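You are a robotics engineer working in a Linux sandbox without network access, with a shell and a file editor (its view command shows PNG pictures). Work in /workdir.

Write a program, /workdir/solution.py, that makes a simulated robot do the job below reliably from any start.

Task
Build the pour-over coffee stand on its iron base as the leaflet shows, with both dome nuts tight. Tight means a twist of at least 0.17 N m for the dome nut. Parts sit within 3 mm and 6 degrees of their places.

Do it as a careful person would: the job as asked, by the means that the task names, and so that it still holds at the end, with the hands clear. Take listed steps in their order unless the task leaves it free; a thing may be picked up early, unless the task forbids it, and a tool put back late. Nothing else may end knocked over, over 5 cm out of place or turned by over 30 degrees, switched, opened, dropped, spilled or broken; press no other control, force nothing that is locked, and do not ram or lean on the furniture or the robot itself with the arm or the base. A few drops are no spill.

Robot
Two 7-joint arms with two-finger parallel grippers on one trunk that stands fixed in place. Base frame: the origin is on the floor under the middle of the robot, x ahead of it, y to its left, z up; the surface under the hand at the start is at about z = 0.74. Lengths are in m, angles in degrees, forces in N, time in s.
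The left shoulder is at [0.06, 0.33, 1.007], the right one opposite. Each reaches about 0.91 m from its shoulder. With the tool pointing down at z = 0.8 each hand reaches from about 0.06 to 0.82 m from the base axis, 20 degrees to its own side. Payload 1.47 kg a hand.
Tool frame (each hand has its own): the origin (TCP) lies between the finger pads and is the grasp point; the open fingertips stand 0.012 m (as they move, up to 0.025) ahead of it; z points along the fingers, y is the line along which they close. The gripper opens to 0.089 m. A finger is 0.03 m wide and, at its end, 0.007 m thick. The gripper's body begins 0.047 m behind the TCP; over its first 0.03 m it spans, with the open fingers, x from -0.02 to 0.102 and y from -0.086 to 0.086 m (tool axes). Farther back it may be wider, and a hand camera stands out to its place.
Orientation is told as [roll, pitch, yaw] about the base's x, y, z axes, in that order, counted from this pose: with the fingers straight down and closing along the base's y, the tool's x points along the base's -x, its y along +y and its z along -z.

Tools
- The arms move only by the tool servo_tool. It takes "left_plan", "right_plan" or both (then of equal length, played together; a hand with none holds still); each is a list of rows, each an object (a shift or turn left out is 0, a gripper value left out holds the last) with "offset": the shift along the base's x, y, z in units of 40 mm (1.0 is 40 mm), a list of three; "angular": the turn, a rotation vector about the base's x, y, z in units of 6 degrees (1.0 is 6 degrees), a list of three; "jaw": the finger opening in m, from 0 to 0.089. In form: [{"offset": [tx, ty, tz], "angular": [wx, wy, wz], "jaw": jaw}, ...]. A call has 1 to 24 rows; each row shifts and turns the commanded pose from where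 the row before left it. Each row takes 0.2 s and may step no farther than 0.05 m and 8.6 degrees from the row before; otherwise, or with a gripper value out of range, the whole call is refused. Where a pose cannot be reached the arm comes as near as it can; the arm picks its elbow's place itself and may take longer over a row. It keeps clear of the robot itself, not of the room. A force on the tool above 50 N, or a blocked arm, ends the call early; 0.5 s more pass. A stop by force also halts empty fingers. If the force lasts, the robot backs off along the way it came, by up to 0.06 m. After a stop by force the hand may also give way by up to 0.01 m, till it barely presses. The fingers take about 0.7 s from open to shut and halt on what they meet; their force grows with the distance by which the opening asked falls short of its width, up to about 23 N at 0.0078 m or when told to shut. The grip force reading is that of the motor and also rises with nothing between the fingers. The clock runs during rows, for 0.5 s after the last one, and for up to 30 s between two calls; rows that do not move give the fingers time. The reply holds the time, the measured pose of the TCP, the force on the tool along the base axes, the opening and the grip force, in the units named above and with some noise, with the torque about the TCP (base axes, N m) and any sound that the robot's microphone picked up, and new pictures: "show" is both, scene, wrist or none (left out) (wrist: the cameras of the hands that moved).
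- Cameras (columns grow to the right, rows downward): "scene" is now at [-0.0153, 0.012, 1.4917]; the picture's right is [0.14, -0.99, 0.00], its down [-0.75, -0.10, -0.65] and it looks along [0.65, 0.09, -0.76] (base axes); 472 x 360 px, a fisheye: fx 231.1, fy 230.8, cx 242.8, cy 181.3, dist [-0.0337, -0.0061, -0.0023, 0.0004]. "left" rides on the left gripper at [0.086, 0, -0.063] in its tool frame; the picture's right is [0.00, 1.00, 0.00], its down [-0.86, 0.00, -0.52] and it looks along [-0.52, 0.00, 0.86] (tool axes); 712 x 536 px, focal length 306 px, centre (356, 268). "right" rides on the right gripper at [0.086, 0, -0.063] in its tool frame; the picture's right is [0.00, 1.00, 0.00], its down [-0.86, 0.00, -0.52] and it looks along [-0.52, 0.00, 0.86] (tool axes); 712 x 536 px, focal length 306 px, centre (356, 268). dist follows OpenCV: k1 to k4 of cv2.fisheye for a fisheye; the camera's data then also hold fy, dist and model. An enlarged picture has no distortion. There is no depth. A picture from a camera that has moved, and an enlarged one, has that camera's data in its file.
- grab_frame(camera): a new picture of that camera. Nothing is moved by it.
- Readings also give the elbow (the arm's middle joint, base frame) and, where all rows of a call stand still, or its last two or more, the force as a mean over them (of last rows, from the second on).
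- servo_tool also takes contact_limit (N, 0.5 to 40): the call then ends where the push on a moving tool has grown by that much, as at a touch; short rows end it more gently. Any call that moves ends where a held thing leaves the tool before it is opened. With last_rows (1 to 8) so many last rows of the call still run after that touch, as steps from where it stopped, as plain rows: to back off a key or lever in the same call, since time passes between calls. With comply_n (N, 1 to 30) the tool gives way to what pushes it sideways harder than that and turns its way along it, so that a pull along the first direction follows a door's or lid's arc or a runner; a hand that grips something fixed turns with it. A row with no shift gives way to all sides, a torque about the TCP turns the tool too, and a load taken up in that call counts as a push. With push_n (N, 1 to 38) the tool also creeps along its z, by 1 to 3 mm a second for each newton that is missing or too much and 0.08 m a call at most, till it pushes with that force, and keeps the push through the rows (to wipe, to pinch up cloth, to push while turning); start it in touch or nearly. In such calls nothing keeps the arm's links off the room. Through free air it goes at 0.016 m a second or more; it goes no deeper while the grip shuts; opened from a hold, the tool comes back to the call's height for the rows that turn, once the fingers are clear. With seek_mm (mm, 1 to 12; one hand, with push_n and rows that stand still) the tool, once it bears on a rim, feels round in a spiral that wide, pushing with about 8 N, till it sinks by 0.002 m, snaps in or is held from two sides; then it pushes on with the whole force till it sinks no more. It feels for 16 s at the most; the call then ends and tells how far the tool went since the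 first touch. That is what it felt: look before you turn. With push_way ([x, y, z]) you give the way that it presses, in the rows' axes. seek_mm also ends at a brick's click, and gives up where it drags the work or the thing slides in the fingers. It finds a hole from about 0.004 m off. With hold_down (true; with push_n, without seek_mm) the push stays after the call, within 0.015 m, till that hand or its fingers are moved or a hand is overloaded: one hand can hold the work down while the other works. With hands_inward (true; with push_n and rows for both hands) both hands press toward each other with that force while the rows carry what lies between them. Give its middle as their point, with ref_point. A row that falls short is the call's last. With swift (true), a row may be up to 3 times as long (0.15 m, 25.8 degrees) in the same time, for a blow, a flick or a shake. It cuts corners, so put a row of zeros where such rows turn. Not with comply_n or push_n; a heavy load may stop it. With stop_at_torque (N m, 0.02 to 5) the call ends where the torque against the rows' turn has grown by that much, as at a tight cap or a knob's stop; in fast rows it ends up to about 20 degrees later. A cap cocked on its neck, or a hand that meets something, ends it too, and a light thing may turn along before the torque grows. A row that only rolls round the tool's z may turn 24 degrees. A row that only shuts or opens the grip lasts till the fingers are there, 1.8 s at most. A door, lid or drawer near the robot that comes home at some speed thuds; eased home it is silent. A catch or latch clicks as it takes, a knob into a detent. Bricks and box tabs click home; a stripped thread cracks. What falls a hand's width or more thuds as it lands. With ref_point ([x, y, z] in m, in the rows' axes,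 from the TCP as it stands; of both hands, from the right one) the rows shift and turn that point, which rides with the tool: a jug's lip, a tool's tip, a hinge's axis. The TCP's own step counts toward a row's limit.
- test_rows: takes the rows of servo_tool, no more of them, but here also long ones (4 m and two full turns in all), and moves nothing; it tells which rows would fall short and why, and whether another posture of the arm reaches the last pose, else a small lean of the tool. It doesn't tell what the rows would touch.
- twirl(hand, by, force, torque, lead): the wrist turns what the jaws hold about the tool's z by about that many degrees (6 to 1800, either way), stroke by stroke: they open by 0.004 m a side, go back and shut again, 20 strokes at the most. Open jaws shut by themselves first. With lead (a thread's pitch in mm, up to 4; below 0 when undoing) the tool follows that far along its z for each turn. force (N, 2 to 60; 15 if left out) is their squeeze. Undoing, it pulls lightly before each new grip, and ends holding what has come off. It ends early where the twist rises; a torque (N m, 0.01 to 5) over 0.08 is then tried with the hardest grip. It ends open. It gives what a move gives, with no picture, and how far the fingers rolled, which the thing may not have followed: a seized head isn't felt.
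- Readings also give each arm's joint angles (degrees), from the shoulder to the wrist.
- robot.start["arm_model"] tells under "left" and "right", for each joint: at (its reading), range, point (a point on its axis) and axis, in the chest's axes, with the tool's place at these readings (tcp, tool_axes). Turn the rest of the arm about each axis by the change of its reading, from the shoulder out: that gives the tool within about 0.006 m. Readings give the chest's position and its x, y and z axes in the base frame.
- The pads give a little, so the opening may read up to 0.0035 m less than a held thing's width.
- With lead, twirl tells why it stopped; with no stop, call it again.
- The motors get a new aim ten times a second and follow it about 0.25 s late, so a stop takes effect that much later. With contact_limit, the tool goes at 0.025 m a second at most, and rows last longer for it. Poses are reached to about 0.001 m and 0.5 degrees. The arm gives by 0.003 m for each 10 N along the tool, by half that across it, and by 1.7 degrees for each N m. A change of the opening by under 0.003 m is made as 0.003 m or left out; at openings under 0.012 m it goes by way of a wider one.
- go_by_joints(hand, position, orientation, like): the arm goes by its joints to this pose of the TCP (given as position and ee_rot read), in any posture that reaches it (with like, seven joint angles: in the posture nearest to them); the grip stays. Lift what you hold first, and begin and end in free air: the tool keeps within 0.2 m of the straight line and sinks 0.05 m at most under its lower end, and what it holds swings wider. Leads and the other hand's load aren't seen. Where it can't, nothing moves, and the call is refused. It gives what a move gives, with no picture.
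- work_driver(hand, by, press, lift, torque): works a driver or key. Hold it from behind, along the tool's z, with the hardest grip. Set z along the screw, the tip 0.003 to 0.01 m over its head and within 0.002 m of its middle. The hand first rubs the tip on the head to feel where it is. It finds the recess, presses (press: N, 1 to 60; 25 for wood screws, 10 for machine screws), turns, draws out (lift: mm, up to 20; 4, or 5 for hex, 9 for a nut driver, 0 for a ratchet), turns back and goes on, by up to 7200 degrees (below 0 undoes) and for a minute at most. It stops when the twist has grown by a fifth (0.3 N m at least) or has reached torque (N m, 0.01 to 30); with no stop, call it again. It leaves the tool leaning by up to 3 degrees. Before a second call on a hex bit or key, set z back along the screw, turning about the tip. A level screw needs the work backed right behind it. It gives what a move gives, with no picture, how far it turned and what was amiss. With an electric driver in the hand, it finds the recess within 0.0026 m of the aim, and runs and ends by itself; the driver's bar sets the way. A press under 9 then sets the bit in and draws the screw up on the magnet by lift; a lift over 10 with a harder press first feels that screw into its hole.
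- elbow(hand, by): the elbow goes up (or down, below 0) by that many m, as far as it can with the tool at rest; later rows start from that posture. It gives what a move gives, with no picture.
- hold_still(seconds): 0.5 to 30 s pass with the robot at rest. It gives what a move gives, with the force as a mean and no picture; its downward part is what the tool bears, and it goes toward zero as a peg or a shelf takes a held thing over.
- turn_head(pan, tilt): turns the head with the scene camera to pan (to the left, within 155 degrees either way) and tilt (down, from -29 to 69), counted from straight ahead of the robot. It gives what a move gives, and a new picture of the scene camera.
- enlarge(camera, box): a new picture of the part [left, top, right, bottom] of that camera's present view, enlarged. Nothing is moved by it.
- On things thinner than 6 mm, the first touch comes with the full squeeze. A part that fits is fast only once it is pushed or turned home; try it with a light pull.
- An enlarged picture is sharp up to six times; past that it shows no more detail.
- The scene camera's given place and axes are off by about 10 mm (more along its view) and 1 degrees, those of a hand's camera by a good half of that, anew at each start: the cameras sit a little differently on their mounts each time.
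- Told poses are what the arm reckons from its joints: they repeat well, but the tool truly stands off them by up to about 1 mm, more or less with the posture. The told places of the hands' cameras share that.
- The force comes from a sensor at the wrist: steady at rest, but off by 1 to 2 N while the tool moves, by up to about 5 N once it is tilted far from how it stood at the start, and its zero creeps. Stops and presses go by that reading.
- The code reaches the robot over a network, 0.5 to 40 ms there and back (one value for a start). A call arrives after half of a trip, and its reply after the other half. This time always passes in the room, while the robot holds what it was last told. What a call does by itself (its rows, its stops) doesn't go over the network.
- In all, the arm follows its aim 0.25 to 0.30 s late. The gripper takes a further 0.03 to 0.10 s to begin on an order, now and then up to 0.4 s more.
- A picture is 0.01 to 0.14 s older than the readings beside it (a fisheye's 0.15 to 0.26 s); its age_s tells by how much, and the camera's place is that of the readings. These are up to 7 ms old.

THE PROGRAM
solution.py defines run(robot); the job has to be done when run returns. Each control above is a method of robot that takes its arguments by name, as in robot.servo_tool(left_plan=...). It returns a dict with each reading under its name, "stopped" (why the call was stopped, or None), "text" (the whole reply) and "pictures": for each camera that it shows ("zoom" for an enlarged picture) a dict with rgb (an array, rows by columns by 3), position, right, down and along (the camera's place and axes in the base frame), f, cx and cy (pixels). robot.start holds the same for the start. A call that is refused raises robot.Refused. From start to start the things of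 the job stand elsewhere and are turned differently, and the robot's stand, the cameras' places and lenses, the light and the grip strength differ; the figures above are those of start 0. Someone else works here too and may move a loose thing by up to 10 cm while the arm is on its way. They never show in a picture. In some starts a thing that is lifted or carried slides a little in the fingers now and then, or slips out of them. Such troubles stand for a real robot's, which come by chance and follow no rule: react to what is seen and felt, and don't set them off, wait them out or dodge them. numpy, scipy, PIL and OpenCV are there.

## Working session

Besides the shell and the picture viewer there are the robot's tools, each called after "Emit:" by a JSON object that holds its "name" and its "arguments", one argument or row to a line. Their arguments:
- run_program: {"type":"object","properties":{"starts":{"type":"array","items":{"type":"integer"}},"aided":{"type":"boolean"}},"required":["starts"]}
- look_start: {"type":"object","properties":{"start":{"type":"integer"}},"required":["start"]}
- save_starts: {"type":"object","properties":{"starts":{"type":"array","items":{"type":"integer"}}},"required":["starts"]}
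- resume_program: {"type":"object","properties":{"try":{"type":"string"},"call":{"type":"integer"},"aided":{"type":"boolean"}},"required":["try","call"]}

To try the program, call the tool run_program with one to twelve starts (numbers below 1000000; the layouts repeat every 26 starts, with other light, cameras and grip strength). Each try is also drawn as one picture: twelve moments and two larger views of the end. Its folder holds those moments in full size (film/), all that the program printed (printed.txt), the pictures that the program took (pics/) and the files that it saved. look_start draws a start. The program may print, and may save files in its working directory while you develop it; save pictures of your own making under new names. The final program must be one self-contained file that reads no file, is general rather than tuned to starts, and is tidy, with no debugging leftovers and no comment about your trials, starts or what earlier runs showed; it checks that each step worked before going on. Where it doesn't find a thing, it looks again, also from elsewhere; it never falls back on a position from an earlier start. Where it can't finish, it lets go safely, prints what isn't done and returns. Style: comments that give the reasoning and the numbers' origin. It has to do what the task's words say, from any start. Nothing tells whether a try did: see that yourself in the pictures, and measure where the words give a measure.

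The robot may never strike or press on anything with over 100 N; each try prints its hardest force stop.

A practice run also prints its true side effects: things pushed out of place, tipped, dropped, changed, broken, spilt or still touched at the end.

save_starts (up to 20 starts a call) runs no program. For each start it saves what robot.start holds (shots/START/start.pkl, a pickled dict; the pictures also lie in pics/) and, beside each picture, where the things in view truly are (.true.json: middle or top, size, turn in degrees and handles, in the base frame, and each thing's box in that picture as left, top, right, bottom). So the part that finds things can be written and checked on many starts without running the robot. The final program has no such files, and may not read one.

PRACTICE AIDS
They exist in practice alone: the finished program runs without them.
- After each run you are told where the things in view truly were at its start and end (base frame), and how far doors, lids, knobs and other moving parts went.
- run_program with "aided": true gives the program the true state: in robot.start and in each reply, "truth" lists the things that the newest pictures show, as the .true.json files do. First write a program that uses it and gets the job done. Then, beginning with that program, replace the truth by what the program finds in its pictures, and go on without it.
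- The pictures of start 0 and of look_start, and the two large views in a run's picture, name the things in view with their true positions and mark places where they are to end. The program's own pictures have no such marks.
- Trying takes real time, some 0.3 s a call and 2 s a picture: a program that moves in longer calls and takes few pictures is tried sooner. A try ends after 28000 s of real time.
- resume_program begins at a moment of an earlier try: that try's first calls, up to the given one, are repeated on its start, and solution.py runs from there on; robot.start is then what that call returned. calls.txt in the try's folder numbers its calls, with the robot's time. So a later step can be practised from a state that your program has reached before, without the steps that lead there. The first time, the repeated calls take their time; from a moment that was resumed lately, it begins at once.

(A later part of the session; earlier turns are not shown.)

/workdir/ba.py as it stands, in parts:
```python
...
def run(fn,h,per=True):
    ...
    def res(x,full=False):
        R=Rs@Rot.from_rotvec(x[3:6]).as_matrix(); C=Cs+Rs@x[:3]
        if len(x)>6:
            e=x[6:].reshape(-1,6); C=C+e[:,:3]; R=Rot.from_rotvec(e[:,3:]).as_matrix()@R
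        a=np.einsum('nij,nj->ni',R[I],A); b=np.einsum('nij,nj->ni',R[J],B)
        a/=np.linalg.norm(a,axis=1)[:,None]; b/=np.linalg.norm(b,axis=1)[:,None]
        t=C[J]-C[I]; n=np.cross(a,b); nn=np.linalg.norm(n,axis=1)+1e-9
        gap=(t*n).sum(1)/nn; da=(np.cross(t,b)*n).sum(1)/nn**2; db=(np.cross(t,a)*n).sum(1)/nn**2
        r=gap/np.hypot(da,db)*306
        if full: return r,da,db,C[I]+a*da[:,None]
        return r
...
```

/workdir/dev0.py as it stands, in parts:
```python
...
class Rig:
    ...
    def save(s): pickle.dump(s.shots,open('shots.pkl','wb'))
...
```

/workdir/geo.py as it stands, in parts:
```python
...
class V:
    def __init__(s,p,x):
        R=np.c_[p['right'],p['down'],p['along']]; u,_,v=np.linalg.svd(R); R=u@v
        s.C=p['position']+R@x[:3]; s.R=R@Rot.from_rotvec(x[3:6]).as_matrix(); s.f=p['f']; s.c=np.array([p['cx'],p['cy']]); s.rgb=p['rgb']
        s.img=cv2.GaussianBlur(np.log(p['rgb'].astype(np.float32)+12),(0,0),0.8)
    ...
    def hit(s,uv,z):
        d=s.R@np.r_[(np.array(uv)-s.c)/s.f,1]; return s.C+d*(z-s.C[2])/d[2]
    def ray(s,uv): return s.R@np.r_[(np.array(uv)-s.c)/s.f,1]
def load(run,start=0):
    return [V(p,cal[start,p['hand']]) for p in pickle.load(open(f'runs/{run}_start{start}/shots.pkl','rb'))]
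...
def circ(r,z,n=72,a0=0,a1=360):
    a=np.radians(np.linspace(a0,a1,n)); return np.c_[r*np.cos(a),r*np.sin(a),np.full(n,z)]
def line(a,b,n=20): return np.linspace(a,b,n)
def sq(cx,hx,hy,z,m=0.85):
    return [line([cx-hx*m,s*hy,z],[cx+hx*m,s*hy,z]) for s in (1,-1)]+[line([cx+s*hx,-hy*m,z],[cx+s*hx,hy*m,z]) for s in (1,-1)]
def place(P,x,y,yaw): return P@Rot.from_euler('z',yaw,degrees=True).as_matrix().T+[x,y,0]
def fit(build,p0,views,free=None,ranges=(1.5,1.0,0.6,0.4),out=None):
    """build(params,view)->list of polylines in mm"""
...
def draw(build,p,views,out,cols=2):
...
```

View /workdir/tmp/a.png

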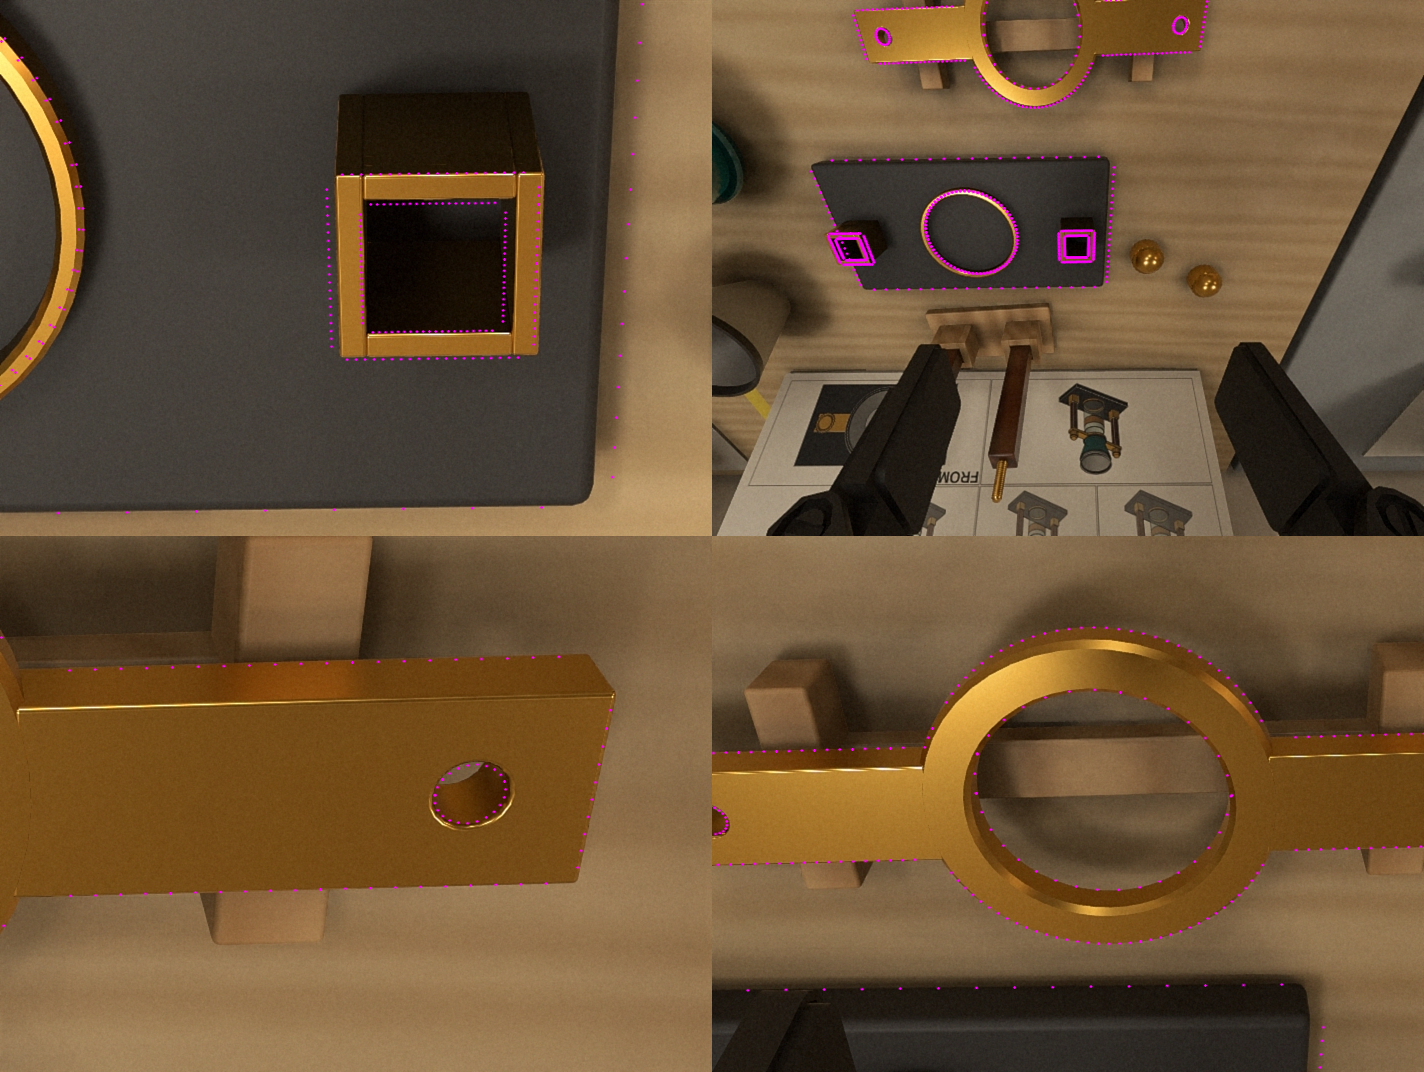

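```bash
cd /workdir; cat > tmp/m2.py <<'E'
import sys; sys.path.insert(0,'.')
from geo import *
A=load('003');B=load('004');C=load('005')
def base(p,v):
    c=[]
    for s in (1,-1): c+=sq(s*p['d'],p['i'],p['i'],p['z'])+sq(s*p['d'],p['o'],p['o'],p['z'])
    return [place(k,p['x'],p['y'],p['yaw']) for k in c]
vs=[A[2],A[1],A[0]]+B[:11]
p=fit(base,dict(x=669.9,y=43,yaw=-89.6,d=76,i=8.4,o=11.5,z=778),vs)
fit(base,p,[A[2]],free=['x','y','i','o','yaw'])
fit(base,p,B[19:30])
def camf(p,v): return Rot.from_euler('z',-p.get('yaw',0),degrees=True).apply(v.C*1e3-[p['x'],p['y'],0])
def ring(q,v):
    cam=camf(p,v); c=[]
    for r,sg in ((q['ro'],1),(q['ri'],-1)):
        k=circ(r,q['z']); n=sg*k[:,:2]/r; m=((cam[:2]-k[:,:2])*n).sum(1)<0
        k=np.roll(k[:-1],-np.argmax(~m[:-1]),0); m=np.roll(m[:-1],-np.argmax(~m[:-1]))
        c.append(k)
    return [place(k,p['x'],p['y'],p['yaw']) for k in c]
q=fit(ring,dict(ri=31,ro=34,z=757),[A[2],A[1],B[8],B[9],B[10],B[7],B[5]])
def plate(q,v):
    c=[]; cam=camf(p,v)
    for s in (1,-1):
        z=q['z'] if s*cam[1]<q['hy'] else q['z0']; c.append(line([-90,s*q['hy'],z],[90,s*q['hy'],z]))
        z=q['z'] if s*cam[0]<q['hx'] else q['z0']; c.append(line([s*q['hx'],-45,z],[s*q['hx'],45,z]))
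    return [place(k,p['x'],p['y'],p['yaw']) for k in c]
r=fit(plate,dict(hx=98,hy=50,z=752,z0=741),vs,ranges=(3,2,1,0.6))
def tri(v1,u1,v2,u2):
    a,b=v1.ray(u1),v2.ray(u2); t=np.linalg.lstsq(np.c_[a,-b],v2.C-v1.C,rcond=None)[0]; return np.round((v1.C+a*t[0])*1e3,1),np.round((v2.C+b*t[1])*1e3,1)
print('stud tip',tri(A[4],(382,462),A[9],(398,358)))
print('stud root',tri(A[4],(422,228),A[9],(398,219)))
print('corner',tri(A[4],(334,180),A[9],(342,212)),tri(A[4],(490,176),A[9],(450,212)))
print('stud w',np.linalg.norm(A[9].hit((380,290),0.87)-A[9].C)*np.linalg.norm(A[9].ray((380,290))-A[9].ray((418,290))), (418-380)/A[9].f*((np.array([.772,.073,.87])-A[9].C)@A[9].R[:,2]))
# side profiles: intersect ray with the vertical plane through the axis, facing the camera
def prof(v,c,uvs,scale=1):
    for uv in uvs:
        d=v.ray(np.array(uv)*scale); o=v.C-np.r_[c,0]; t=-(o[:2]@d[:2])/(d[:2]@d[:2]); P=o+t*d
        print('   r %.1f z %.1f'%(np.hypot(*P[:2])*1e3,P[2]*1e3),end=';')
    print()
k=712/550
print('dripper'); prof(C[8],(0.614,-0.131),[(184,70),(364,75),(150,113),(397,118),(168,135),(381,140),(89,319),(450,322)],k)
print('filter'); prof(C[10],(0.739,-0.156),[(635-550,255),(1013-550,262),(790-550,58),(875-550,62),(660-550,208),(990-550,212)],k)
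def rings(names):
    def f(p,v): return [place(circ(p['r'+n],p['z'+n]),p['x'],p['y'],0) for n in names]
    return f
d=fit(rings('ab'),dict(x=614,y=-131,ra=46,za=805.5,rb=43,zb=807),[C[5],C[8]]+B[19:30],ranges=(2,1.2,0.8,0.5))
f=fit(rings('ab'),dict(x=739,y=-156,ra=45.5,za=804,rb=42.5,zb=804),[C[6],C[10]]+B[19:30],ranges=(2,1.2,0.8,0.5))
b=fit(rings('abcd'),dict(x=444,y=188,ra=29.5,za=832,rb=30,zb=814,rc=30,zc=794,rd=29,zd=740),[C[1],C[3]],ranges=(3,2,1.2,0.8,0.5))
draw(lambda _,v: rings('ab')(d,v)+rings('ab')(f,v)+rings('abcd')(b,v),None,[C[5],C[6],C[1],C[3]],'tmp/a.png')
E
time python3 tmp/m2.py
```

```text
{'x': 669.98, 'y': 43.04, 'yaw': -89.6, 'd': 76.02, 'i': 7.9, 'o': 11.44, 'z': 777.76} med 0.21 4030
{'x': 669.74, 'y': 43.76, 'i': 8.31, 'o': 11.26, 'yaw': -89.55} med 0.037 165
{'x': 669.25, 'y': 42.91, 'yaw': -89.62, 'd': 75.96, 'i': 7.7, 'o': 11.61, 'z': 776.22} med 0.251 2856
{'ri': 30.95, 'ro': 33.66, 'z': 760.02} med 0.199 863
{'hx': 97.76, 'hy': 49.84, 'z': 752.12, 'z0': 742.77} med 0.197 1001
stud tip (array([774.8,  72.4, 879.4]), array([774.8,  71.7, 879.8]))
stud root (array([774.2,  72.4, 859.3]), array([774.2,  71.8, 859.7]))
corner (array([765.9,  64.6, 858.9]), array([765.9,  63.7, 859.3])) (array([765. ,  80.2, 859.1]), array([765.1,  79.3, 859.5]))
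stud w 0.005726495939068252 0.005558395533007951
dripper
   r 25.3 z 738.5;   r 23.8 z 739.1;   r 33.8 z 751.0;   r 32.5 z 751.5;   r 29.0 z 756.6;   r 28.2 z 757.3;   r 46.7 z 803.9;   r 45.0 z 804.8;
filter
   r 45.8 z 805.6;   r 45.8 z 805.6;   r 12.5 z 721.3;   r 14.7 z 722.7;   r 42.4 z 790.7;   r 42.4 z 789.8;
{'x': 613.16, 'y': -131.42, 'ra': 45.38, 'za': 805.21, 'rb': 42.17, 'zb': 804.42} med 0.248 1551
{'x': 738.5, 'y': -155.68, 'ra': 45.68, 'za': 802.8, 'rb': 43.04, 'zb': 804.68} med 0.308 1364
{'x': 443.73, 'y': 187.99, 'ra': 29.85, 'za': 832.91, 'rb': 31.98, 'zb': 815.0, 'rc': 30.12, 'zc': 796.33, 'rd': 29.45, 'zd': 741.29} med 0.099 375
real	0m15.461s
user	0m21.680s
sys	0m0.395s
```

View /workdir/tmp/a.png

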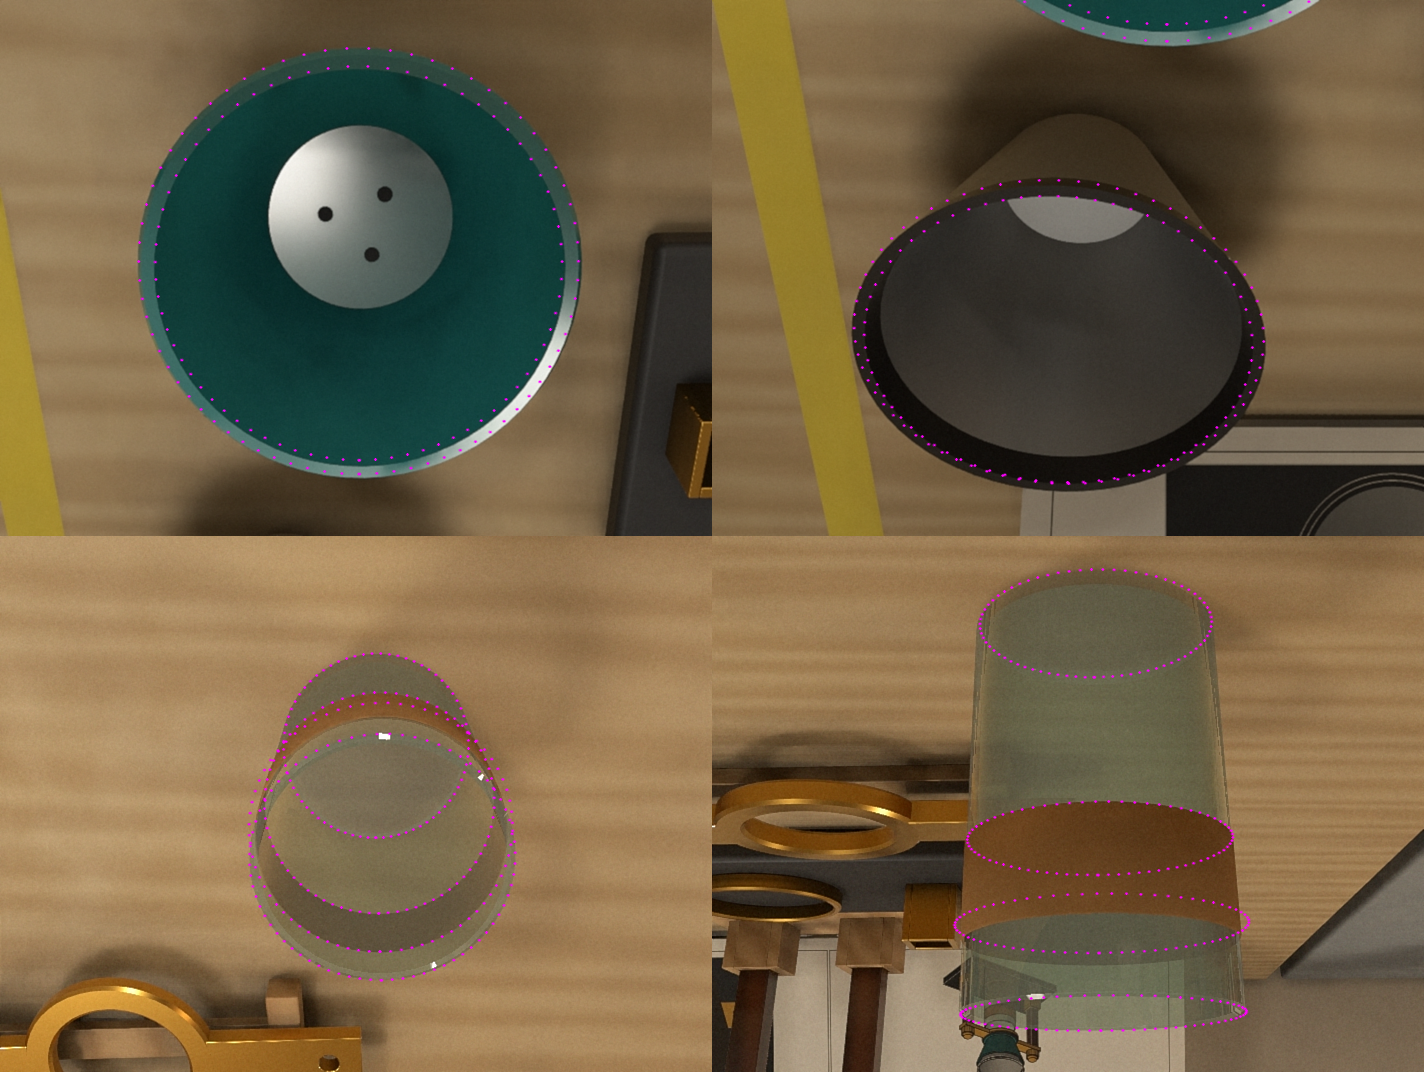

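```bash
cd /workdir
cat > src/a_head.py <<'E'
"""Build the pour-over coffee stand: posts, beaker, bridge, dome nuts, dripper, filter.

The parts are found by fitting their outlines to the hand cameras' pictures. A held part is
measured again in the hand, by the camera that also sees its seat, so that the errors of camera
and arm cancel and a part that slid in the fingers is still set down right.
Lengths are in m and angles in degrees. A pose is a 4 x 4 matrix in the base frame.
"""
import itertools
import math
import re
from collections import namedtuple

import cv2
import numpy as np
from scipy import ndimage
from scipy.optimize import least_squares
from scipy.spatial.transform import Rotation

MM = 0.001
UP = np.array([0.0, 0.0, 1.0])


class Trouble(Exception):
    """A step did not work out; the text says what was seen or felt."""


# ---------------------------------------------------------------- poses

def shift(x=0.0, y=0.0, z=0.0):
    pose = np.eye(4)
    pose[:3, 3] = x, y, z
    return pose


def spin(x=0.0, y=0.0, z=0.0):
    """The turn by a rotation vector in degrees."""
    pose = np.eye(4)
    pose[:3, :3] = Rotation.from_rotvec([x, y, z], degrees=True).as_matrix()
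    return pose


def apply(pose, points):
    return np.asarray(points) @ pose[:3, :3].T + pose[:3, 3]


def inverse(pose):
    return np.linalg.inv(pose)


def turn_between(a, b):
    """The rotation vector (base axes, degrees) that takes pose a's axes to pose b's."""
    return Rotation.from_matrix(b[:3, :3] @ a[:3, :3].T).as_rotvec(degrees=True)


def heading(vector):
    return math.degrees(math.atan2(vector[1], vector[0]))


def lean(pose):
    """The angle between the pose's z and the vertical."""
    return math.degrees(math.acos(np.clip(pose[2, 2], -1, 1)))


def apart(a, b):
    """The distance between two poses, seen from above."""
    return float(np.linalg.norm(a[:2, 3] - b[:2, 3]))


def wrap(angle, period=360):
    return (angle + period / 2) % period - period / 2

E
cat > src/b_shapes.py <<'E'

# ---------------------------------------------------------------- the parts' shapes
# Sizes are in mm, measured on the parts from several calibrated views. A shape is a list of
# convex pieces; its origin lies in the middle of its underside, with z up.
# A cue weighs the relative steps of red, green and blue from outside to inside of an outline;
# relative steps do not depend on the light's brightness or the camera's colour cast.
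BRASS = (1.0, 0.0, -1.0)     # more saturated than the wooden table
GOLD = (1.2, 0.0, -0.4)      # a bright brass rim against dark iron or shadow
DARK = (-0.6, -0.3, 0.0)     # iron and black plastic
WALNUT = (0.0, -0.6, -0.3)   # short of green and blue beside wood, iron and brass alike
GREEN = (-1.5, 1.5, 0.0)     # glaze
GLASS = (-4.0, 3.0, 1.0)     # only a tint, hence the high gain

# A solid piece hides the outlines of its fellows; a mark is a line drawn on the part.
Piece = namedtuple('Piece', 'corners cue solid')


def block(half_x, half_y, z0, z1, x=0.0, y=0.0):
    return MM * np.array(list(itertools.product(
        (x - half_x, x + half_x), (y - half_y, y + half_y), {z0, z1})))


def lathe(*profile):
    """The corners of a round body with these (radius, height) pairs."""
    a = np.linspace(0, 2 * np.pi, 48, endpoint=False)
    return MM * np.vstack([np.c_[r * np.cos(a), r * np.sin(a), np.full(len(a), z)]
                           for r, z in profile])


def solid(corners, cue=None):
    return Piece(corners, cue, True)


def mark(corners, cue, sign=1):
    return Piece(corners, tuple(sign * c for c in cue), False)


SOCKET_X, SOCKET_TOP, PLATE_TOP = 76 * MM, 38 * MM, 14 * MM
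POST_WOOD, POST_TOP = 112 * MM, 132 * MM
BRIDGE_THICK = 8 * MM

SHAPES = {
    'base': [solid(np.vstack([block(98, 50, 2, 12), block(96.5, 48.5, 0, 14)]), DARK)]
    + [piece for x in (-76, 76) for piece in (
        solid(block(11.35, 11.35, 14, 38, x)),
        mark(block(11.35, 11.35, 38, 38, x), GOLD),
        mark(block(8.35, 8.35, 38, 38, x), GOLD, -1))]
    + [mark(lathe((33.6, 20)), GOLD), mark(lathe((31, 20)), GOLD, -1)],
    'post': [solid(block(7.9, 7.9, 0, 111.8), WALNUT),
             solid(lathe((2.9, 112), (2.9, 130.5), (1.9, 132))),
             mark(lathe((2.9, 112), (2.9, 130.5), (1.9, 132)), BRASS)],
    'beaker': [solid(lathe((29, 0), (30, 2), (30, 92)), GLASS)],
    'bridge': [solid(block(87.9, 10.9, 0.1, 7.9), BRASS),
               solid(lathe((34, 0), (35, 1), (35, 7), (34, 8)), BRASS)],
    'nut': [solid(lathe((12, 0), (12, 12)), BRASS),
            solid(lathe((10.2, 12), (9.4, 15.4), (7.2, 18.4), (3.9, 20.3), (0, 21)), BRASS)],
    'dripper': [solid(lathe((28.5, 16), (46, 65), (44.5, 67)), GREEN),
                solid(lathe((33, 10.5), (33, 13.5)), GREEN),
                solid(lathe((24.5, 0), (24.5, 10)), GREEN)],
    'filter': [solid(lathe((45.6, 56), (45.6, 64)), DARK),
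               solid(lathe((19, 0), (43.5, 56)), DARK)],
}


def tip_ahead(opening):
    """How far the fingertips stand ahead of the TCP: they swing on 55 mm links."""
    return math.sqrt(0.055 ** 2 - (opening / 2 - 0.009) ** 2) - 0.030


def finger_blocks(opening):
    """Tip, middle and knuckle of both fingers in the tool frame, a little oversize."""
    half, tip = opening / 2 / MM, tip_ahead(opening) / MM
    return [block(width, thick / 2, tip - back, tip - front, y=side * (half + thick / 2))
            for side in (-1, 1)
            for width, thick, front, back in ((16, 7, 0, 14), (16, 15, 14, 40), (20, 36, 40, 75))]

E
cat > src/c_vision.py <<'E'

# ---------------------------------------------------------------- seeing

class View:
    """A picture with its camera. mount is the correction to the told camera (see calibrate)."""

    def __init__(self, picture, mount=None, tool=None, opening=None):
        axes = np.column_stack([picture['right'], picture['down'], picture['along']])
        self.told = shift(*picture['position'])
        self.told[:3, :3] = Rotation.from_matrix(axes).as_matrix()
        self.f, self.centre = picture['f'], np.array([picture['cx'], picture['cy']])
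        self.rgb, self.tool, self.opening = picture['rgb'], tool, opening
        self.size = np.array(self.rgb.shape[1::-1])
        # The offset keeps the grain of near-black pixels from counting as large relative steps.
        self.colour = cv2.GaussianBlur(self.rgb.astype(np.float32) + 12, (0, 0), 0.7)
        self.correct(np.eye(4) if mount is None else mount)

    def correct(self, mount):
        self.pose = self.told @ mount
        self.free = np.ones(self.rgb.shape[:2], np.uint8)
        if self.tool is not None:
            fingers = [apply(self.tool, b) for b in finger_blocks(self.opening)]
            self.free = self.without(fingers)

    def local(self, points):
        return (points - self.pose[:3, 3]) @ self.pose[:3, :3]

    def project(self, points):
        p = self.local(points)
        return self.centre + self.f * p[..., :2] / np.maximum(p[..., 2:], 0.005)

    def scale(self, points):
        """Pixels per metre at these points."""
        return self.f / np.maximum(self.local(points)[..., 2], 0.005)

    def hull(self, corners):
        """The corners on a convex piece's outline, in order, and their pixels."""
        uv = self.project(corners).astype(np.float32)
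        order = cv2.convexHull(uv, returnPoints=False).ravel()
        return corners[order], uv[order]

    def without(self, bodies):
        """The mask of free pixels with these convex bodies, and 2 pixels round them, left out."""
        hidden = np.zeros_like(self.free)
        for corners in bodies:
            if self.local(corners)[:, 2].max() > 0.02:
                cv2.fillConvexPoly(hidden, np.int32(self.hull(corners)[1]), 1)
        return self.free & (1 - cv2.dilate(hidden, np.ones((5, 5), np.uint8)))


def sample(image, uv, border=cv2.BORDER_REPLICATE):
    """The image at a 2-D grid of pixel positions; a pixel's middle lies at +0.5."""
    return cv2.remap(image, np.float32(uv - 0.5), None, cv2.INTER_LINEAR, borderMode=border)


def is_free(mask, uv):
    return sample(mask, uv, cv2.BORDER_CONSTANT) > 0


Outline = namedtuple('Outline', 'points normals cues')


def outline(shape, pose, view, mask, spacing):
    """Points on the shape's visible outlines, with outward normals in the picture and cues."""
    hulls = [view.hull(apply(pose, piece.corners)) for piece in shape]
    found = []
    for piece, (corners, uv) in zip(shape, hulls):
        if piece.cue is None or len(uv) < 3 or view.local(corners)[:, 2].min() < 0.02:
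            continue
        sides, edges = np.roll(corners, -1, 0) - corners, np.roll(uv, -1, 0) - uv
        lengths = np.linalg.norm(edges, axis=1) + 1e-9
        ends = np.cumsum(lengths)
        at = np.arange(0.5, ends[-1] / spacing) * spacing
        k = np.searchsorted(ends, at)
        points = corners[k] + sides[k] * (1 - (ends[k] - at) / lengths[k])[:, None]
        normals = edges[k, ::-1] * [1, -1] / lengths[k, None]
        if not len(points):
            continue
        pixels = view.project(points)
        keep = is_free(mask, pixels[None])[0]
        for other, (_, rim) in zip(shape, hulls):
            if piece.solid and other.solid and other is not piece and len(rim) > 2:
                out = (np.roll(rim, -1, 0) - rim)[:, ::-1] * [1, -1]
                out /= np.linalg.norm(out, axis=1, keepdims=True) + 1e-9
                keep &= (pixels @ out.T - (rim * out).sum(1)).max(1) > 1
        found.append((points[keep], normals[keep], np.tile(piece.cue, (keep.sum(), 1))))
    found = found or [(np.zeros((0, 3)), np.zeros((0, 2)), np.zeros((0, 3)))]
    return Outline(*map(np.vstack, zip(*found)))


EDGE = 0.08  # the least cue step that counts as an edge: above the grain and the wood's pattern


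def nearest_edges(view, line, span):
    """For each outline point: how many pixels out along its normal the best edge lies."""
    steps = np.arange(-14, 15) / 12
    uv = view.project(line.points)[:, None] + line.normals[:, None] * (span[:, None] * steps)[..., None]
    colour = sample(view.colour, uv)
    strength = np.einsum('nkc,nc->nk', colour[:, :-4] - colour[:, 4:], line.cues / colour.mean(1))
    # The step is taken over a third of the span; a short span sees only part of a soft edge.
    strength *= np.maximum(1, 6 / span)[:, None]
    peak = np.zeros(strength.shape, bool)
    peak[:, 1:-1] = (strength[:, 1:-1] >= strength[:, :-2]) & (strength[:, 1:-1] > strength[:, 2:])
    merit = np.sqrt(np.maximum(strength, 0)) * peak * (1 - 0.5 * steps[2:-2] ** 2)
    k, n = np.clip(merit.argmax(1), 1, 23), np.arange(len(span))
    before, best, after = strength[n, k - 1], strength[n, k], strength[n, k + 1]
    fraction = 0.5 * (after - before) / np.maximum(2 * best - before - after, 1e-6)
    return (k - 12 + np.clip(fraction, -1, 1)) / 12 * span, peak[n, k] & (best > EDGE)


Fit = namedtuple('Fit', 'pose support count')

# How far (mm) and by how much (degrees) a fit may leave its first guess, in the part's axes.
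ON_TABLE = (20, 20, 1, 0.01, 0.01, 10)
UPRIGHT = (20, 20, 20, 0.01, 0.01, 10)
LOOSE = (20, 20, 20, 10, 10, 10)


def fit(shape, guess, views, freedom=ON_TABLE, spans=(3, 2, 1.2, 0.7, 0.5), cover=()):
    """Move the shape till its outlines lie on the pictures' edges.

    Each round looks for edges within a span (mm) of the outlines and solves for the pose by
    reweighted least squares. support is the share of the visible points that end on an edge.
    cover lists convex bodies that may stand in front of the shape.
    """
    masks = [view.without(cover) for view in views]
    prior = np.diag(1 / (np.array(freedom) * np.repeat([MM, math.radians(1)], 3)) ** 2)
    pose, support, count = guess, 0.0, 0
    for span in spans:
        rows = []
        for view, mask in zip(views, masks):
            spacing = np.clip(2 * MM * view.scale(pose[:3, 3]), 2.5, 6)
            line = outline(shape, pose, view, mask, spacing)
            if not len(line.points):
                continue
            scale = view.scale(line.points)
            reach = np.maximum(span * MM * scale, 2.0)
            offset, seen = nearest_edges(view, line, reach)
            # The normal's direction in space: moving a point along it moves its pixel outward.
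            p = view.local(line.points)
            way = np.c_[line.normals, -(line.normals * p[:, :2]).sum(1) / p[:, 2]] * scale[:, None]
            way = way @ view.pose[:3, :3].T @ pose[:3, :3]
            lever = np.cross(apply(inverse(pose), line.points), way)
            rows.append((np.c_[way, lever], offset, seen, reach, np.hypot(0.7, 0.2 * MM * scale)))
        if not rows:
            return Fit(pose, 0.0, 0)
        slope, offset, seen, reach, noise = map(np.concatenate, zip(*rows))
        gone = inverse(guess) @ pose
        gone = np.r_[gone[:3, 3], Rotation.from_matrix(gone[:3, :3]).as_rotvec()]
        step = np.zeros(6)
        for width in (0.8, 0.5, 0.3, 0.2, 0.2):
            miss = (offset - slope @ step) / np.maximum(width * reach, noise)
            # Neighbouring points share their errors, so ten of them count as one.
            weight = seen / (1 + miss ** 2) ** 2 / noise ** 2 / 10
            step = np.linalg.solve(slope.T * weight @ slope + prior,
                                   slope.T * weight @ offset - prior @ gone)
        pose = pose @ shift(*step[:3]) @ spin(*np.degrees(step[3:]))
        support, count = np.mean(seen & (abs(offset - slope @ step) < 1.5 * noise)), len(seen)
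    return Fit(pose, float(support), count)


def scan(shape, guesses, views, radius, step, cover=(), axes=np.eye(3)[:2]):
    """Slide each guess over a grid along two axes; give (score, pose), the best guess first."""
    line = np.arange(-radius, radius + step / 2, step)
    grid = np.array(list(itertools.product(line, line))) @ axes
    totals = np.zeros((len(guesses), 2, len(grid)))
    for view in views:
        gap = max(1.0, step * view.scale(guesses[0][:3, 3]))
        if gap > 40:
            continue
        image = np.log(cv2.GaussianBlur(view.colour, (0, 0), 0.4 * gap))
        mask, everywhere = view.without(cover), np.ones_like(view.free)
        for total, guess in zip(totals, guesses):
            points, normals, cues = outline(shape, guess, view, everywhere, 3 * gap)
            if len(points):
                uv = view.project(points[:, None] + grid)
                out = gap * normals[:, None]
                edge = np.einsum('nkc,nc->nk', sample(image, uv - out) - sample(image, uv + out), cues)
                free = is_free(mask, uv)
                total += (np.clip(edge / (5 * EDGE), -1, 1) * free).sum(0), 0.8 * free.sum(0) + 0.2 * len(uv)
    scores = totals[:, 0] / (totals[:, 1] + 1e-9)
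    best = [(s.max(), shift(*grid[s.argmax()]) @ guess) for s, guess in zip(scores, guesses)]
    return sorted(best, key=lambda pair: -pair[0])


def blobs(views, cue, heights, size, area, count):
    """Places in the area (x0, x1, y0, y1) where a patch of this size stands out in the cue.

    The views are laid onto level planes at the given heights. They agree only about things that
    really are at those heights, so their median drops what merely lines up in one picture.
    """
    cell = 3 * MM
    x, y = np.meshgrid(np.arange(area[0], area[1], cell), np.arange(area[2], area[3], cell), indexing='ij')
    layers = []
    for view, z in itertools.product(views, heights):
        uv = view.project(np.dstack([x, y, np.full(x.shape, z)]))
        layer = np.log(sample(view.colour, uv)) @ cue
        layers.append(np.ma.array(layer, mask=~is_free(view.free, uv)))
    plane = np.ma.median(np.ma.stack(layers), axis=0)
    plane = plane.filled(np.ma.median(plane) if plane.count() else 0)
    contrast = (ndimage.gaussian_filter(plane, 0.25 * size / cell)
                - ndimage.gaussian_filter(plane, 0.8 * size / cell))
    peaks = np.flatnonzero(contrast == ndimage.maximum_filter(contrast, int(size / cell) | 1))
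    peaks = peaks[np.argsort(-contrast.flat[peaks])[:count]]
    return list(zip(x.flat[peaks], y.flat[peaks]))


def calibrate(views):
    """The camera's true place on its mount, from views of the same things from several sides.

    Two rays to one feature meet only if the mount is right. Returns the correction, or None if
    too few features agree.
    """
    sift, features = cv2.SIFT_create(2000, contrastThreshold=0.015), []
    for view in views:
        keys, words = sift.detectAndCompute(cv2.cvtColor(view.rgb, cv2.COLOR_RGB2GRAY), view.free)
        if len(keys) > 10:
            # OpenCV's SIFT reports positions a quarter pixel short of this picture convention.
            uv = (np.array([key.pt for key in keys]) + 0.25 - view.centre) / view.f
            rays = np.c_[uv, np.ones(len(uv))]
            features.append((view.told, rays / np.linalg.norm(rays, axis=1, keepdims=True),
                             np.sqrt(words / words.sum(1, keepdims=True))))
    pairs = [(told_a, rays_a[best.queryIdx], told_b, rays_b[best.trainIdx])
             for (told_a, rays_a, words_a), (told_b, rays_b, words_b) in itertools.combinations(features, 2)
             for best, second in cv2.BFMatcher().knnMatch(words_a, words_b, k=2)
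             if best.distance < 0.75 * second.distance]
    if len(pairs) < 100:
        return None
    told_a, rays_a, told_b, rays_b = map(np.array, zip(*pairs))

    def mount(x):
        return shift(*x[:3] * MM) @ spin(*x[3:])

    def meet(x):
        """By how many pixels the rays of each pair miss, and how far away they pass."""
        a, b = told_a @ mount(x), told_b @ mount(x)
        u, v = np.einsum('nij,nj->ni', a[:, :3, :3], rays_a), np.einsum('nij,nj->ni', b[:, :3, :3], rays_b)
        base, across = b[:, :3, 3] - a[:, :3, 3], np.cross(u, v)
        sine = np.linalg.norm(across, axis=1) + 1e-9
        far = np.array([(np.cross(base, ray) * across).sum(1) / sine ** 2 for ray in (v, u)])
        return (base * across).sum(1) / sine / np.hypot(*far) * views[0].f, far

    x = np.zeros(6)
    for gate, soft in ((15, 3), (4, 0.5), (1.5, 0.3)):
        miss, far = meet(x)
        keep = (abs(miss) < gate) & (far.min(0) > 0.1) & (far.max(0) < 0.8)
        if keep.sum() < 80:
            return None
        x = least_squares(lambda x: meet(x)[0][keep], x, loss='cauchy', f_scale=soft).x
    return mount(x)

E
cat > dbg.py <<'E'
import numpy as np,cv2,pickle,json,glob,sys
from PIL import Image
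def lib(*parts):
    import types
    m=types.ModuleType('lib'); src=''.join(open(f).read() for f in sorted(glob.glob('/workdir/src/[a-y]_*.py')))
    open('/workdir/tmp/_lib.py','w').write(src); exec(compile(src,'/workdir/tmp/_lib.py','exec'),m.__dict__); return m
L=lib()
def overlay(view,items,cover=(),mask=True):
    im=view.rgb.copy()
    if mask:
        m=view.without(cover); e=cv2.morphologyEx(m,cv2.MORPH_GRADIENT,np.ones((2,2),np.uint8))>0; im[e]=(0,120,255)
    for shape,T in items:
        shape=L.SHAPES[shape] if isinstance(shape,str) else shape
        ln=L.outline(shape,T,view,view.without(cover),5)
        if not len(ln.points): continue
        sc=view.scale(ln.points); off,seen=L.nearest_edges(view,ln,np.maximum(0.0005*sc,2.))
        ok=seen&(abs(off)<1.5*np.hypot(0.7,0.0002*sc))
        for u,o in zip(view.project(ln.points),ok): cv2.circle(im,tuple(((u-0.5)*8).astype(int)),7,(0,255,0) if o else (255,0,255),-1,cv2.LINE_AA,3)
    return im
def sheet(ims,out,cols=2,scale=1):
    ims=list(ims)
    while len(ims)%cols: ims.append(ims[0]*0)
    a=np.vstack([np.hstack(ims[i:i+cols]) for i in range(0,len(ims),cols)])
    if scale!=1: a=cv2.resize(a,None,fx=scale,fy=scale,interpolation=cv2.INTER_AREA)
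    Image.fromarray(a).save(out)
def oldviews(run,start,hand):
    out=[]
    for p in pickle.load(open(f'runs/{run}_start{start}/shots.pkl','rb')):
        if p['hand']==hand:
            T=np.eye(4);T[:3,3],T[:3,:3]=p['pose']; out.append(L.View(p,None,T,p['jaw']))
    return out
NAMES={'iron stand base':'base','walnut post':'post','glass beaker':'beaker','brass bridge':'bridge','teal dripper':'dripper','mesh filter':'filter','dome nut':'nut'}
def truth(s):
    d={}
    for c in ('scene','left','right'):
        for t in json.load(open(f'/workdir/shots/{s%26}/pics/000_{c}.true.json'))['things']:
            if t['name'] in NAMES: d[(t['name'],tuple(t['centre']))]=(NAMES[t['name']],L.shift(*t['centre'][:2],t['foot_top_z'][0])@L.spin(z=t['yaw']))
    return list(d.values())
def fmt(T): return '(%.1f %.1f %.1f) yaw %.1f lean %.1f'%(*(T[:3,3]*1e3),L.heading(T[:3,0]),L.lean(T))
E
cat > tmp/t1.py <<'E'
import sys,time; sys.path.insert(0,'.')
from dbg import *
for s in (0,1):
  for h in ('left','right'):
    V=oldviews('004',s,h)[:12]
    for sel in ([0,1,5,7,9,10],[0,3,5,7,9,11],range(12)):
        t=time.time(); M=L.calibrate([V[i] for i in sel]); print(s,h,np.round(M[:3,3]*1e3,2),np.round(L.turn_between(np.eye(4),M),3),round(time.time()-t,1))
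    for v in V: v.correct(M)
    items=[]
    for n,T in truth(s):
        t=time.time(); f=L.fit(L.SHAPES[n],T,V,L.UPRIGHT); items.append((n,f.pose))
        print('   ',n,np.round((f.pose-T)[:3,3]*1e3,1),'%.2f'%f.support,f.count,round(time.time()-t,1))
    if s==0 and h=='left': ims=[overlay(V[i],items) for i in (1,8)]
    if s==0 and h=='right':
        C=oldviews('005',0,'right'); [v.correct(M) for v in C]; ims+=[overlay(C[i],items) for i in (4,6)]
sheet(ims,'tmp/a.png')
E
python3 tmp/t1.py
```

```text
0 left [-6.52  0.06  6.69] [0.186 0.041 0.315] 1.0
0 left [-7.09 -0.33  6.65] [0.149 0.12  0.206] 1.0
0 left [-6.9  -0.15  6.66] [0.164 0.099 0.259] 2.6
    base [ 0.1  0.1 -0.1] 0.98 6489 0.2
    post [ 0.7 -0.4 -0.5] 0.73 1124 0.1
    post [ 0.8 -0.3 -0.4] 0.78 1068 0.1
    beaker [ 0.1 -0.9  0.5] 0.78 582 0.1
    bridge [ 0.2 -0.2  0.3] 0.86 1849 0.1
    dripper [ 0.1 -0.8 -0.1] 0.87 824 0.1
    filter [ 0.4 -0.3  0.7] 0.46 844 0.1
    nut [0.8 0.1 0.5] 0.85 310 0.0
    nut [ 0.4 -0.5  0.8] 0.93 352 0.0
0 right [-0.76  3.83 12.92] [ 0.679  0.025 -0.008] 0.8
0 right [-0.71  3.91 13.38] [ 0.717 -0.001 -0.113] 0.8
0 right [-0.3   3.9  13.17] [ 0.686 -0.071 -0.065] 2.0
    base [-0.9  0.1 -1.9] 0.94 5888 0.1
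    post [ 0.1 -0.6 -1.9] 0.73 922 0.0
    post [-0.1 -0.5 -2.1] 0.73 1086 0.0
    beaker [-1.2  0.3 -0.6] 0.76 175 0.0
    bridge [-0.9  0.1 -1.9] 0.86 1273 0.0
    dripper [-0.6 -0.5 -1.4] 0.94 1472 0.1
    filter [-0.5  0.1 -0.6] 0.62 1427 0.1
    nut [-0.1  0.  -1.2] 0.85 136 0.0
    nut [-0.5 -0.6 -1.1] 0.79 209 0.0
1 left [-0.26  2.02  9.69] [-0.468 -0.472 -0.306] 0.9
1 left [-0.75  2.05  9.6 ] [-0.392 -0.383 -0.515] 1.0
1 left [-0.69  1.99 10.27] [-0.42  -0.389 -0.388] 2.7
    base [0.  0.4 0.4] 0.95 6487 0.2
    post [-0.1 -0.6 -0.2] 0.73 1223 0.1
    post [-0.3  0.2 -0. ] 0.78 1080 0.0
    beaker [ 2.4 -1.2  2.6] 0.62 304 0.0
    bridge [-0.5 -0.4  0.3] 0.81 1399 0.1
    dripper [-0.4 -0.9  0.6] 0.80 479 0.1
    filter [-0.2  0.9  1.3] 0.38 704 0.0
    nut [-0.1 -0.7  1.3] 0.92 271 0.0
    nut [-0.3 -0.3  1.1] 1.00 253 0.0
1 right [3.15 0.83 8.45] [-0.087 -0.089 -0.062] 0.7
1 right [ 2.32 -0.34  9.1 ] [-0.21  -0.027 -0.401] 0.7
1 right [2.81 0.28 8.37] [-0.111 -0.059 -0.143] 1.9
    base [ 0.6 -1.3 -2.4] 0.95 6199 0.2
    post [ 1.  -1.3 -2.6] 0.63 852 0.0
    post [ 0.5 -1.3 -2.2] 0.65 1034 0.1
    beaker [-6.6  0.6 -5.4] 0.76 288 0.0
    bridge [-0.4 -1.7 -2.7] 0.92 1301 0.1
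    dripper [ 0.2 -2.1 -1.4] 0.88 1039 0.1
    filter [ 0.3 -1.3 -0.3] 0.58 1442 0.1
    nut [ 0.6 -1.7 -1.9] 0.98 150 0.0
    nut [-0.1 -1.2 -2.4] 0.99 154 0.0
```

View /workdir/tmp/a.png

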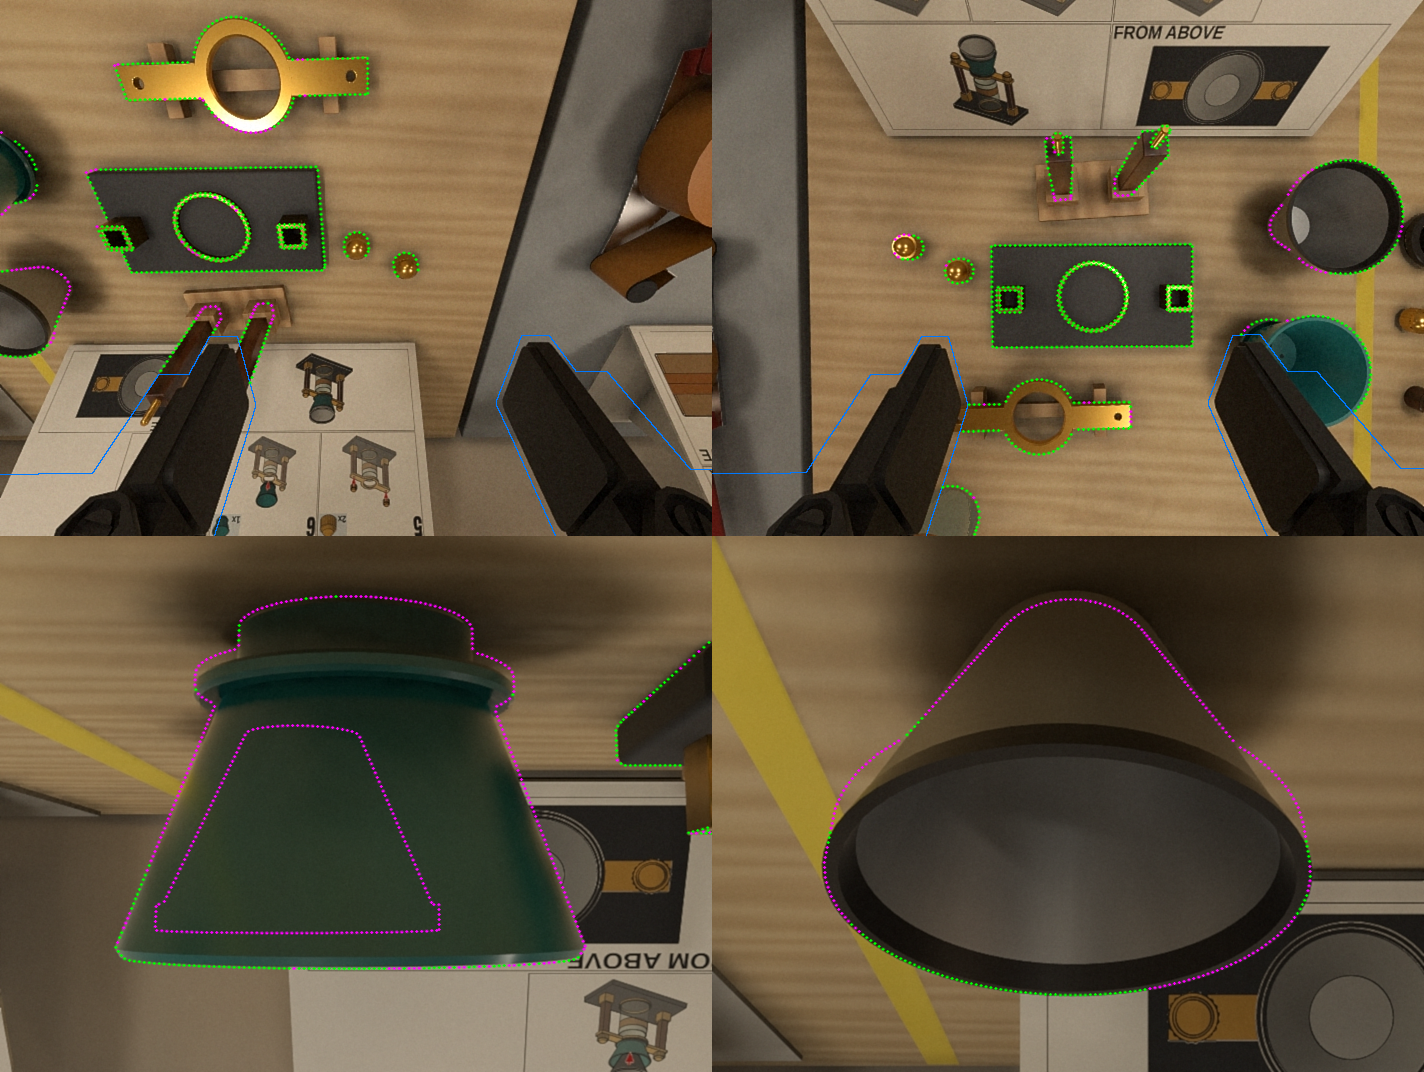

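```bash
cd /workdir; cat > tmp/m3.py <<'E'
import sys; sys.path.insert(0,'.')
from geo import *
A=load('003');B=load('004');C=load('005')
def rings(spec):
    def f(p,v):
        az=np.degrees(np.arctan2(v.C[1]*1e3-p['y'],v.C[0]*1e3-p['x']))
        return [place(circ(p['r'+n],p['z'+n],48,az+a0,az+a1),p['x'],p['y'],0) for n,a0,a1 in spec]
    return f
fs=rings([('a',0,360),('b',0,360),('c',100,260),('d',-60,60),('e',130,230)])
f=fit(fs,dict(x=738.5,y=-155.7,ra=45.5,za=802.6,rb=43,zb=802.6,rc=40.5,zc=796.5,rd=43,zd=796.5,re=18,ze=741),[C[6],C[10]],ranges=(1.2,0.8,0.6,0.4))
def cone(p,v):
    cam=v.C*1e3-[p['x'],p['y'],0]; az=np.arctan2(cam[1],cam[0]); D=np.hypot(*cam[:2]); k=(p['r1']-p['r0'])/(p['z1']-p['z0'])
    a=np.arccos(np.clip((p['r0']+k*(cam[2]-p['z0']))/D,-1,1))
    return [place(line([p['r0']*np.cos(az+s*a),p['r0']*np.sin(az+s*a),p['z0']],[p['r1']*np.cos(az+s*a),p['r1']*np.sin(az+s*a),p['z1']],40),p['x'],p['y'],0) for s in (1,-1)]
g=fit(cone,dict(x=f['x'],y=f['y'],r0=20.5,z0=738.6,r1=45.5,z1=802.6),[C[6],C[10]],free=['r0','r1'],ranges=(1.5,1,0.6))
ds=rings([('a',0,360),('b',0,360),('c',0,360)])
d=fit(ds,dict(x=613.4,y=-131.5,ra=46,za=803.5,rb=42.8,zb=805.3,rc=24.5,zc=752),[C[5]]+B[19:30],ranges=(2,1.2,0.8,0.6,0.4))
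d=fit(ds,d,[C[5]],free=['x','y','ra','rb','rc','zc'],ranges=(1,0.6,0.4))
e=fit(cone,dict(x=613.4,y=-131.5,r0=28.5,z0=756.6,r1=45.8,z1=803.5),[C[8]],free=['r0','r1','y'],ranges=(1.5,1,0.6))
ns=rings([('a',-80,80),('b',100,260)])
n=fit(ns,dict(x=694.3,y=175.3,ra=12,za=740,rb=12,zb=752),[A[3]],free=['x','y','ra','zb'],ranges=(1,0.6))
draw(lambda _,v: fs(f,v)+cone(g,v)+ds(d,v)+ns(n,v),None,[C[5],C[6],C[10],A[3]],'tmp/a.png')
E
time python3 tmp/m3.py
```

```text
{'x': 736.68, 'y': -155.85, 'ra': 45.33, 'za': 804.42, 'rb': 42.53, 'zb': 804.42, 'rc': 40.4, 'zc': 798.27, 'rd': 42.67, 'zd': 798.15, 're': 45.38, 'ze': 716.9} med 0.038 265
{'r0': 19.89, 'r1': 44.15} med 0.086 126
{'x': 613.33, 'y': -131.43, 'ra': 45.73, 'za': 803.91, 'rb': 42.18, 'zb': 804.57, 'rc': 23.22, 'zc': 754.77} med 0.251 1454
{'x': 614.12, 'y': -131.23, 'ra': 46.16, 'rb': 42.63, 'rc': 23.24, 'zc': 754.81} med 0.04 149
{'r0': 28.18, 'r1': 45.98, 'y': -131.6} med 0.135 83
{'x': 694.73, 'y': 175.22, 'ra': 12.3, 'zb': 752.54} med 0.085 99
real	0m6.292s
user	0m9.530s
sys	0m0.357s
```

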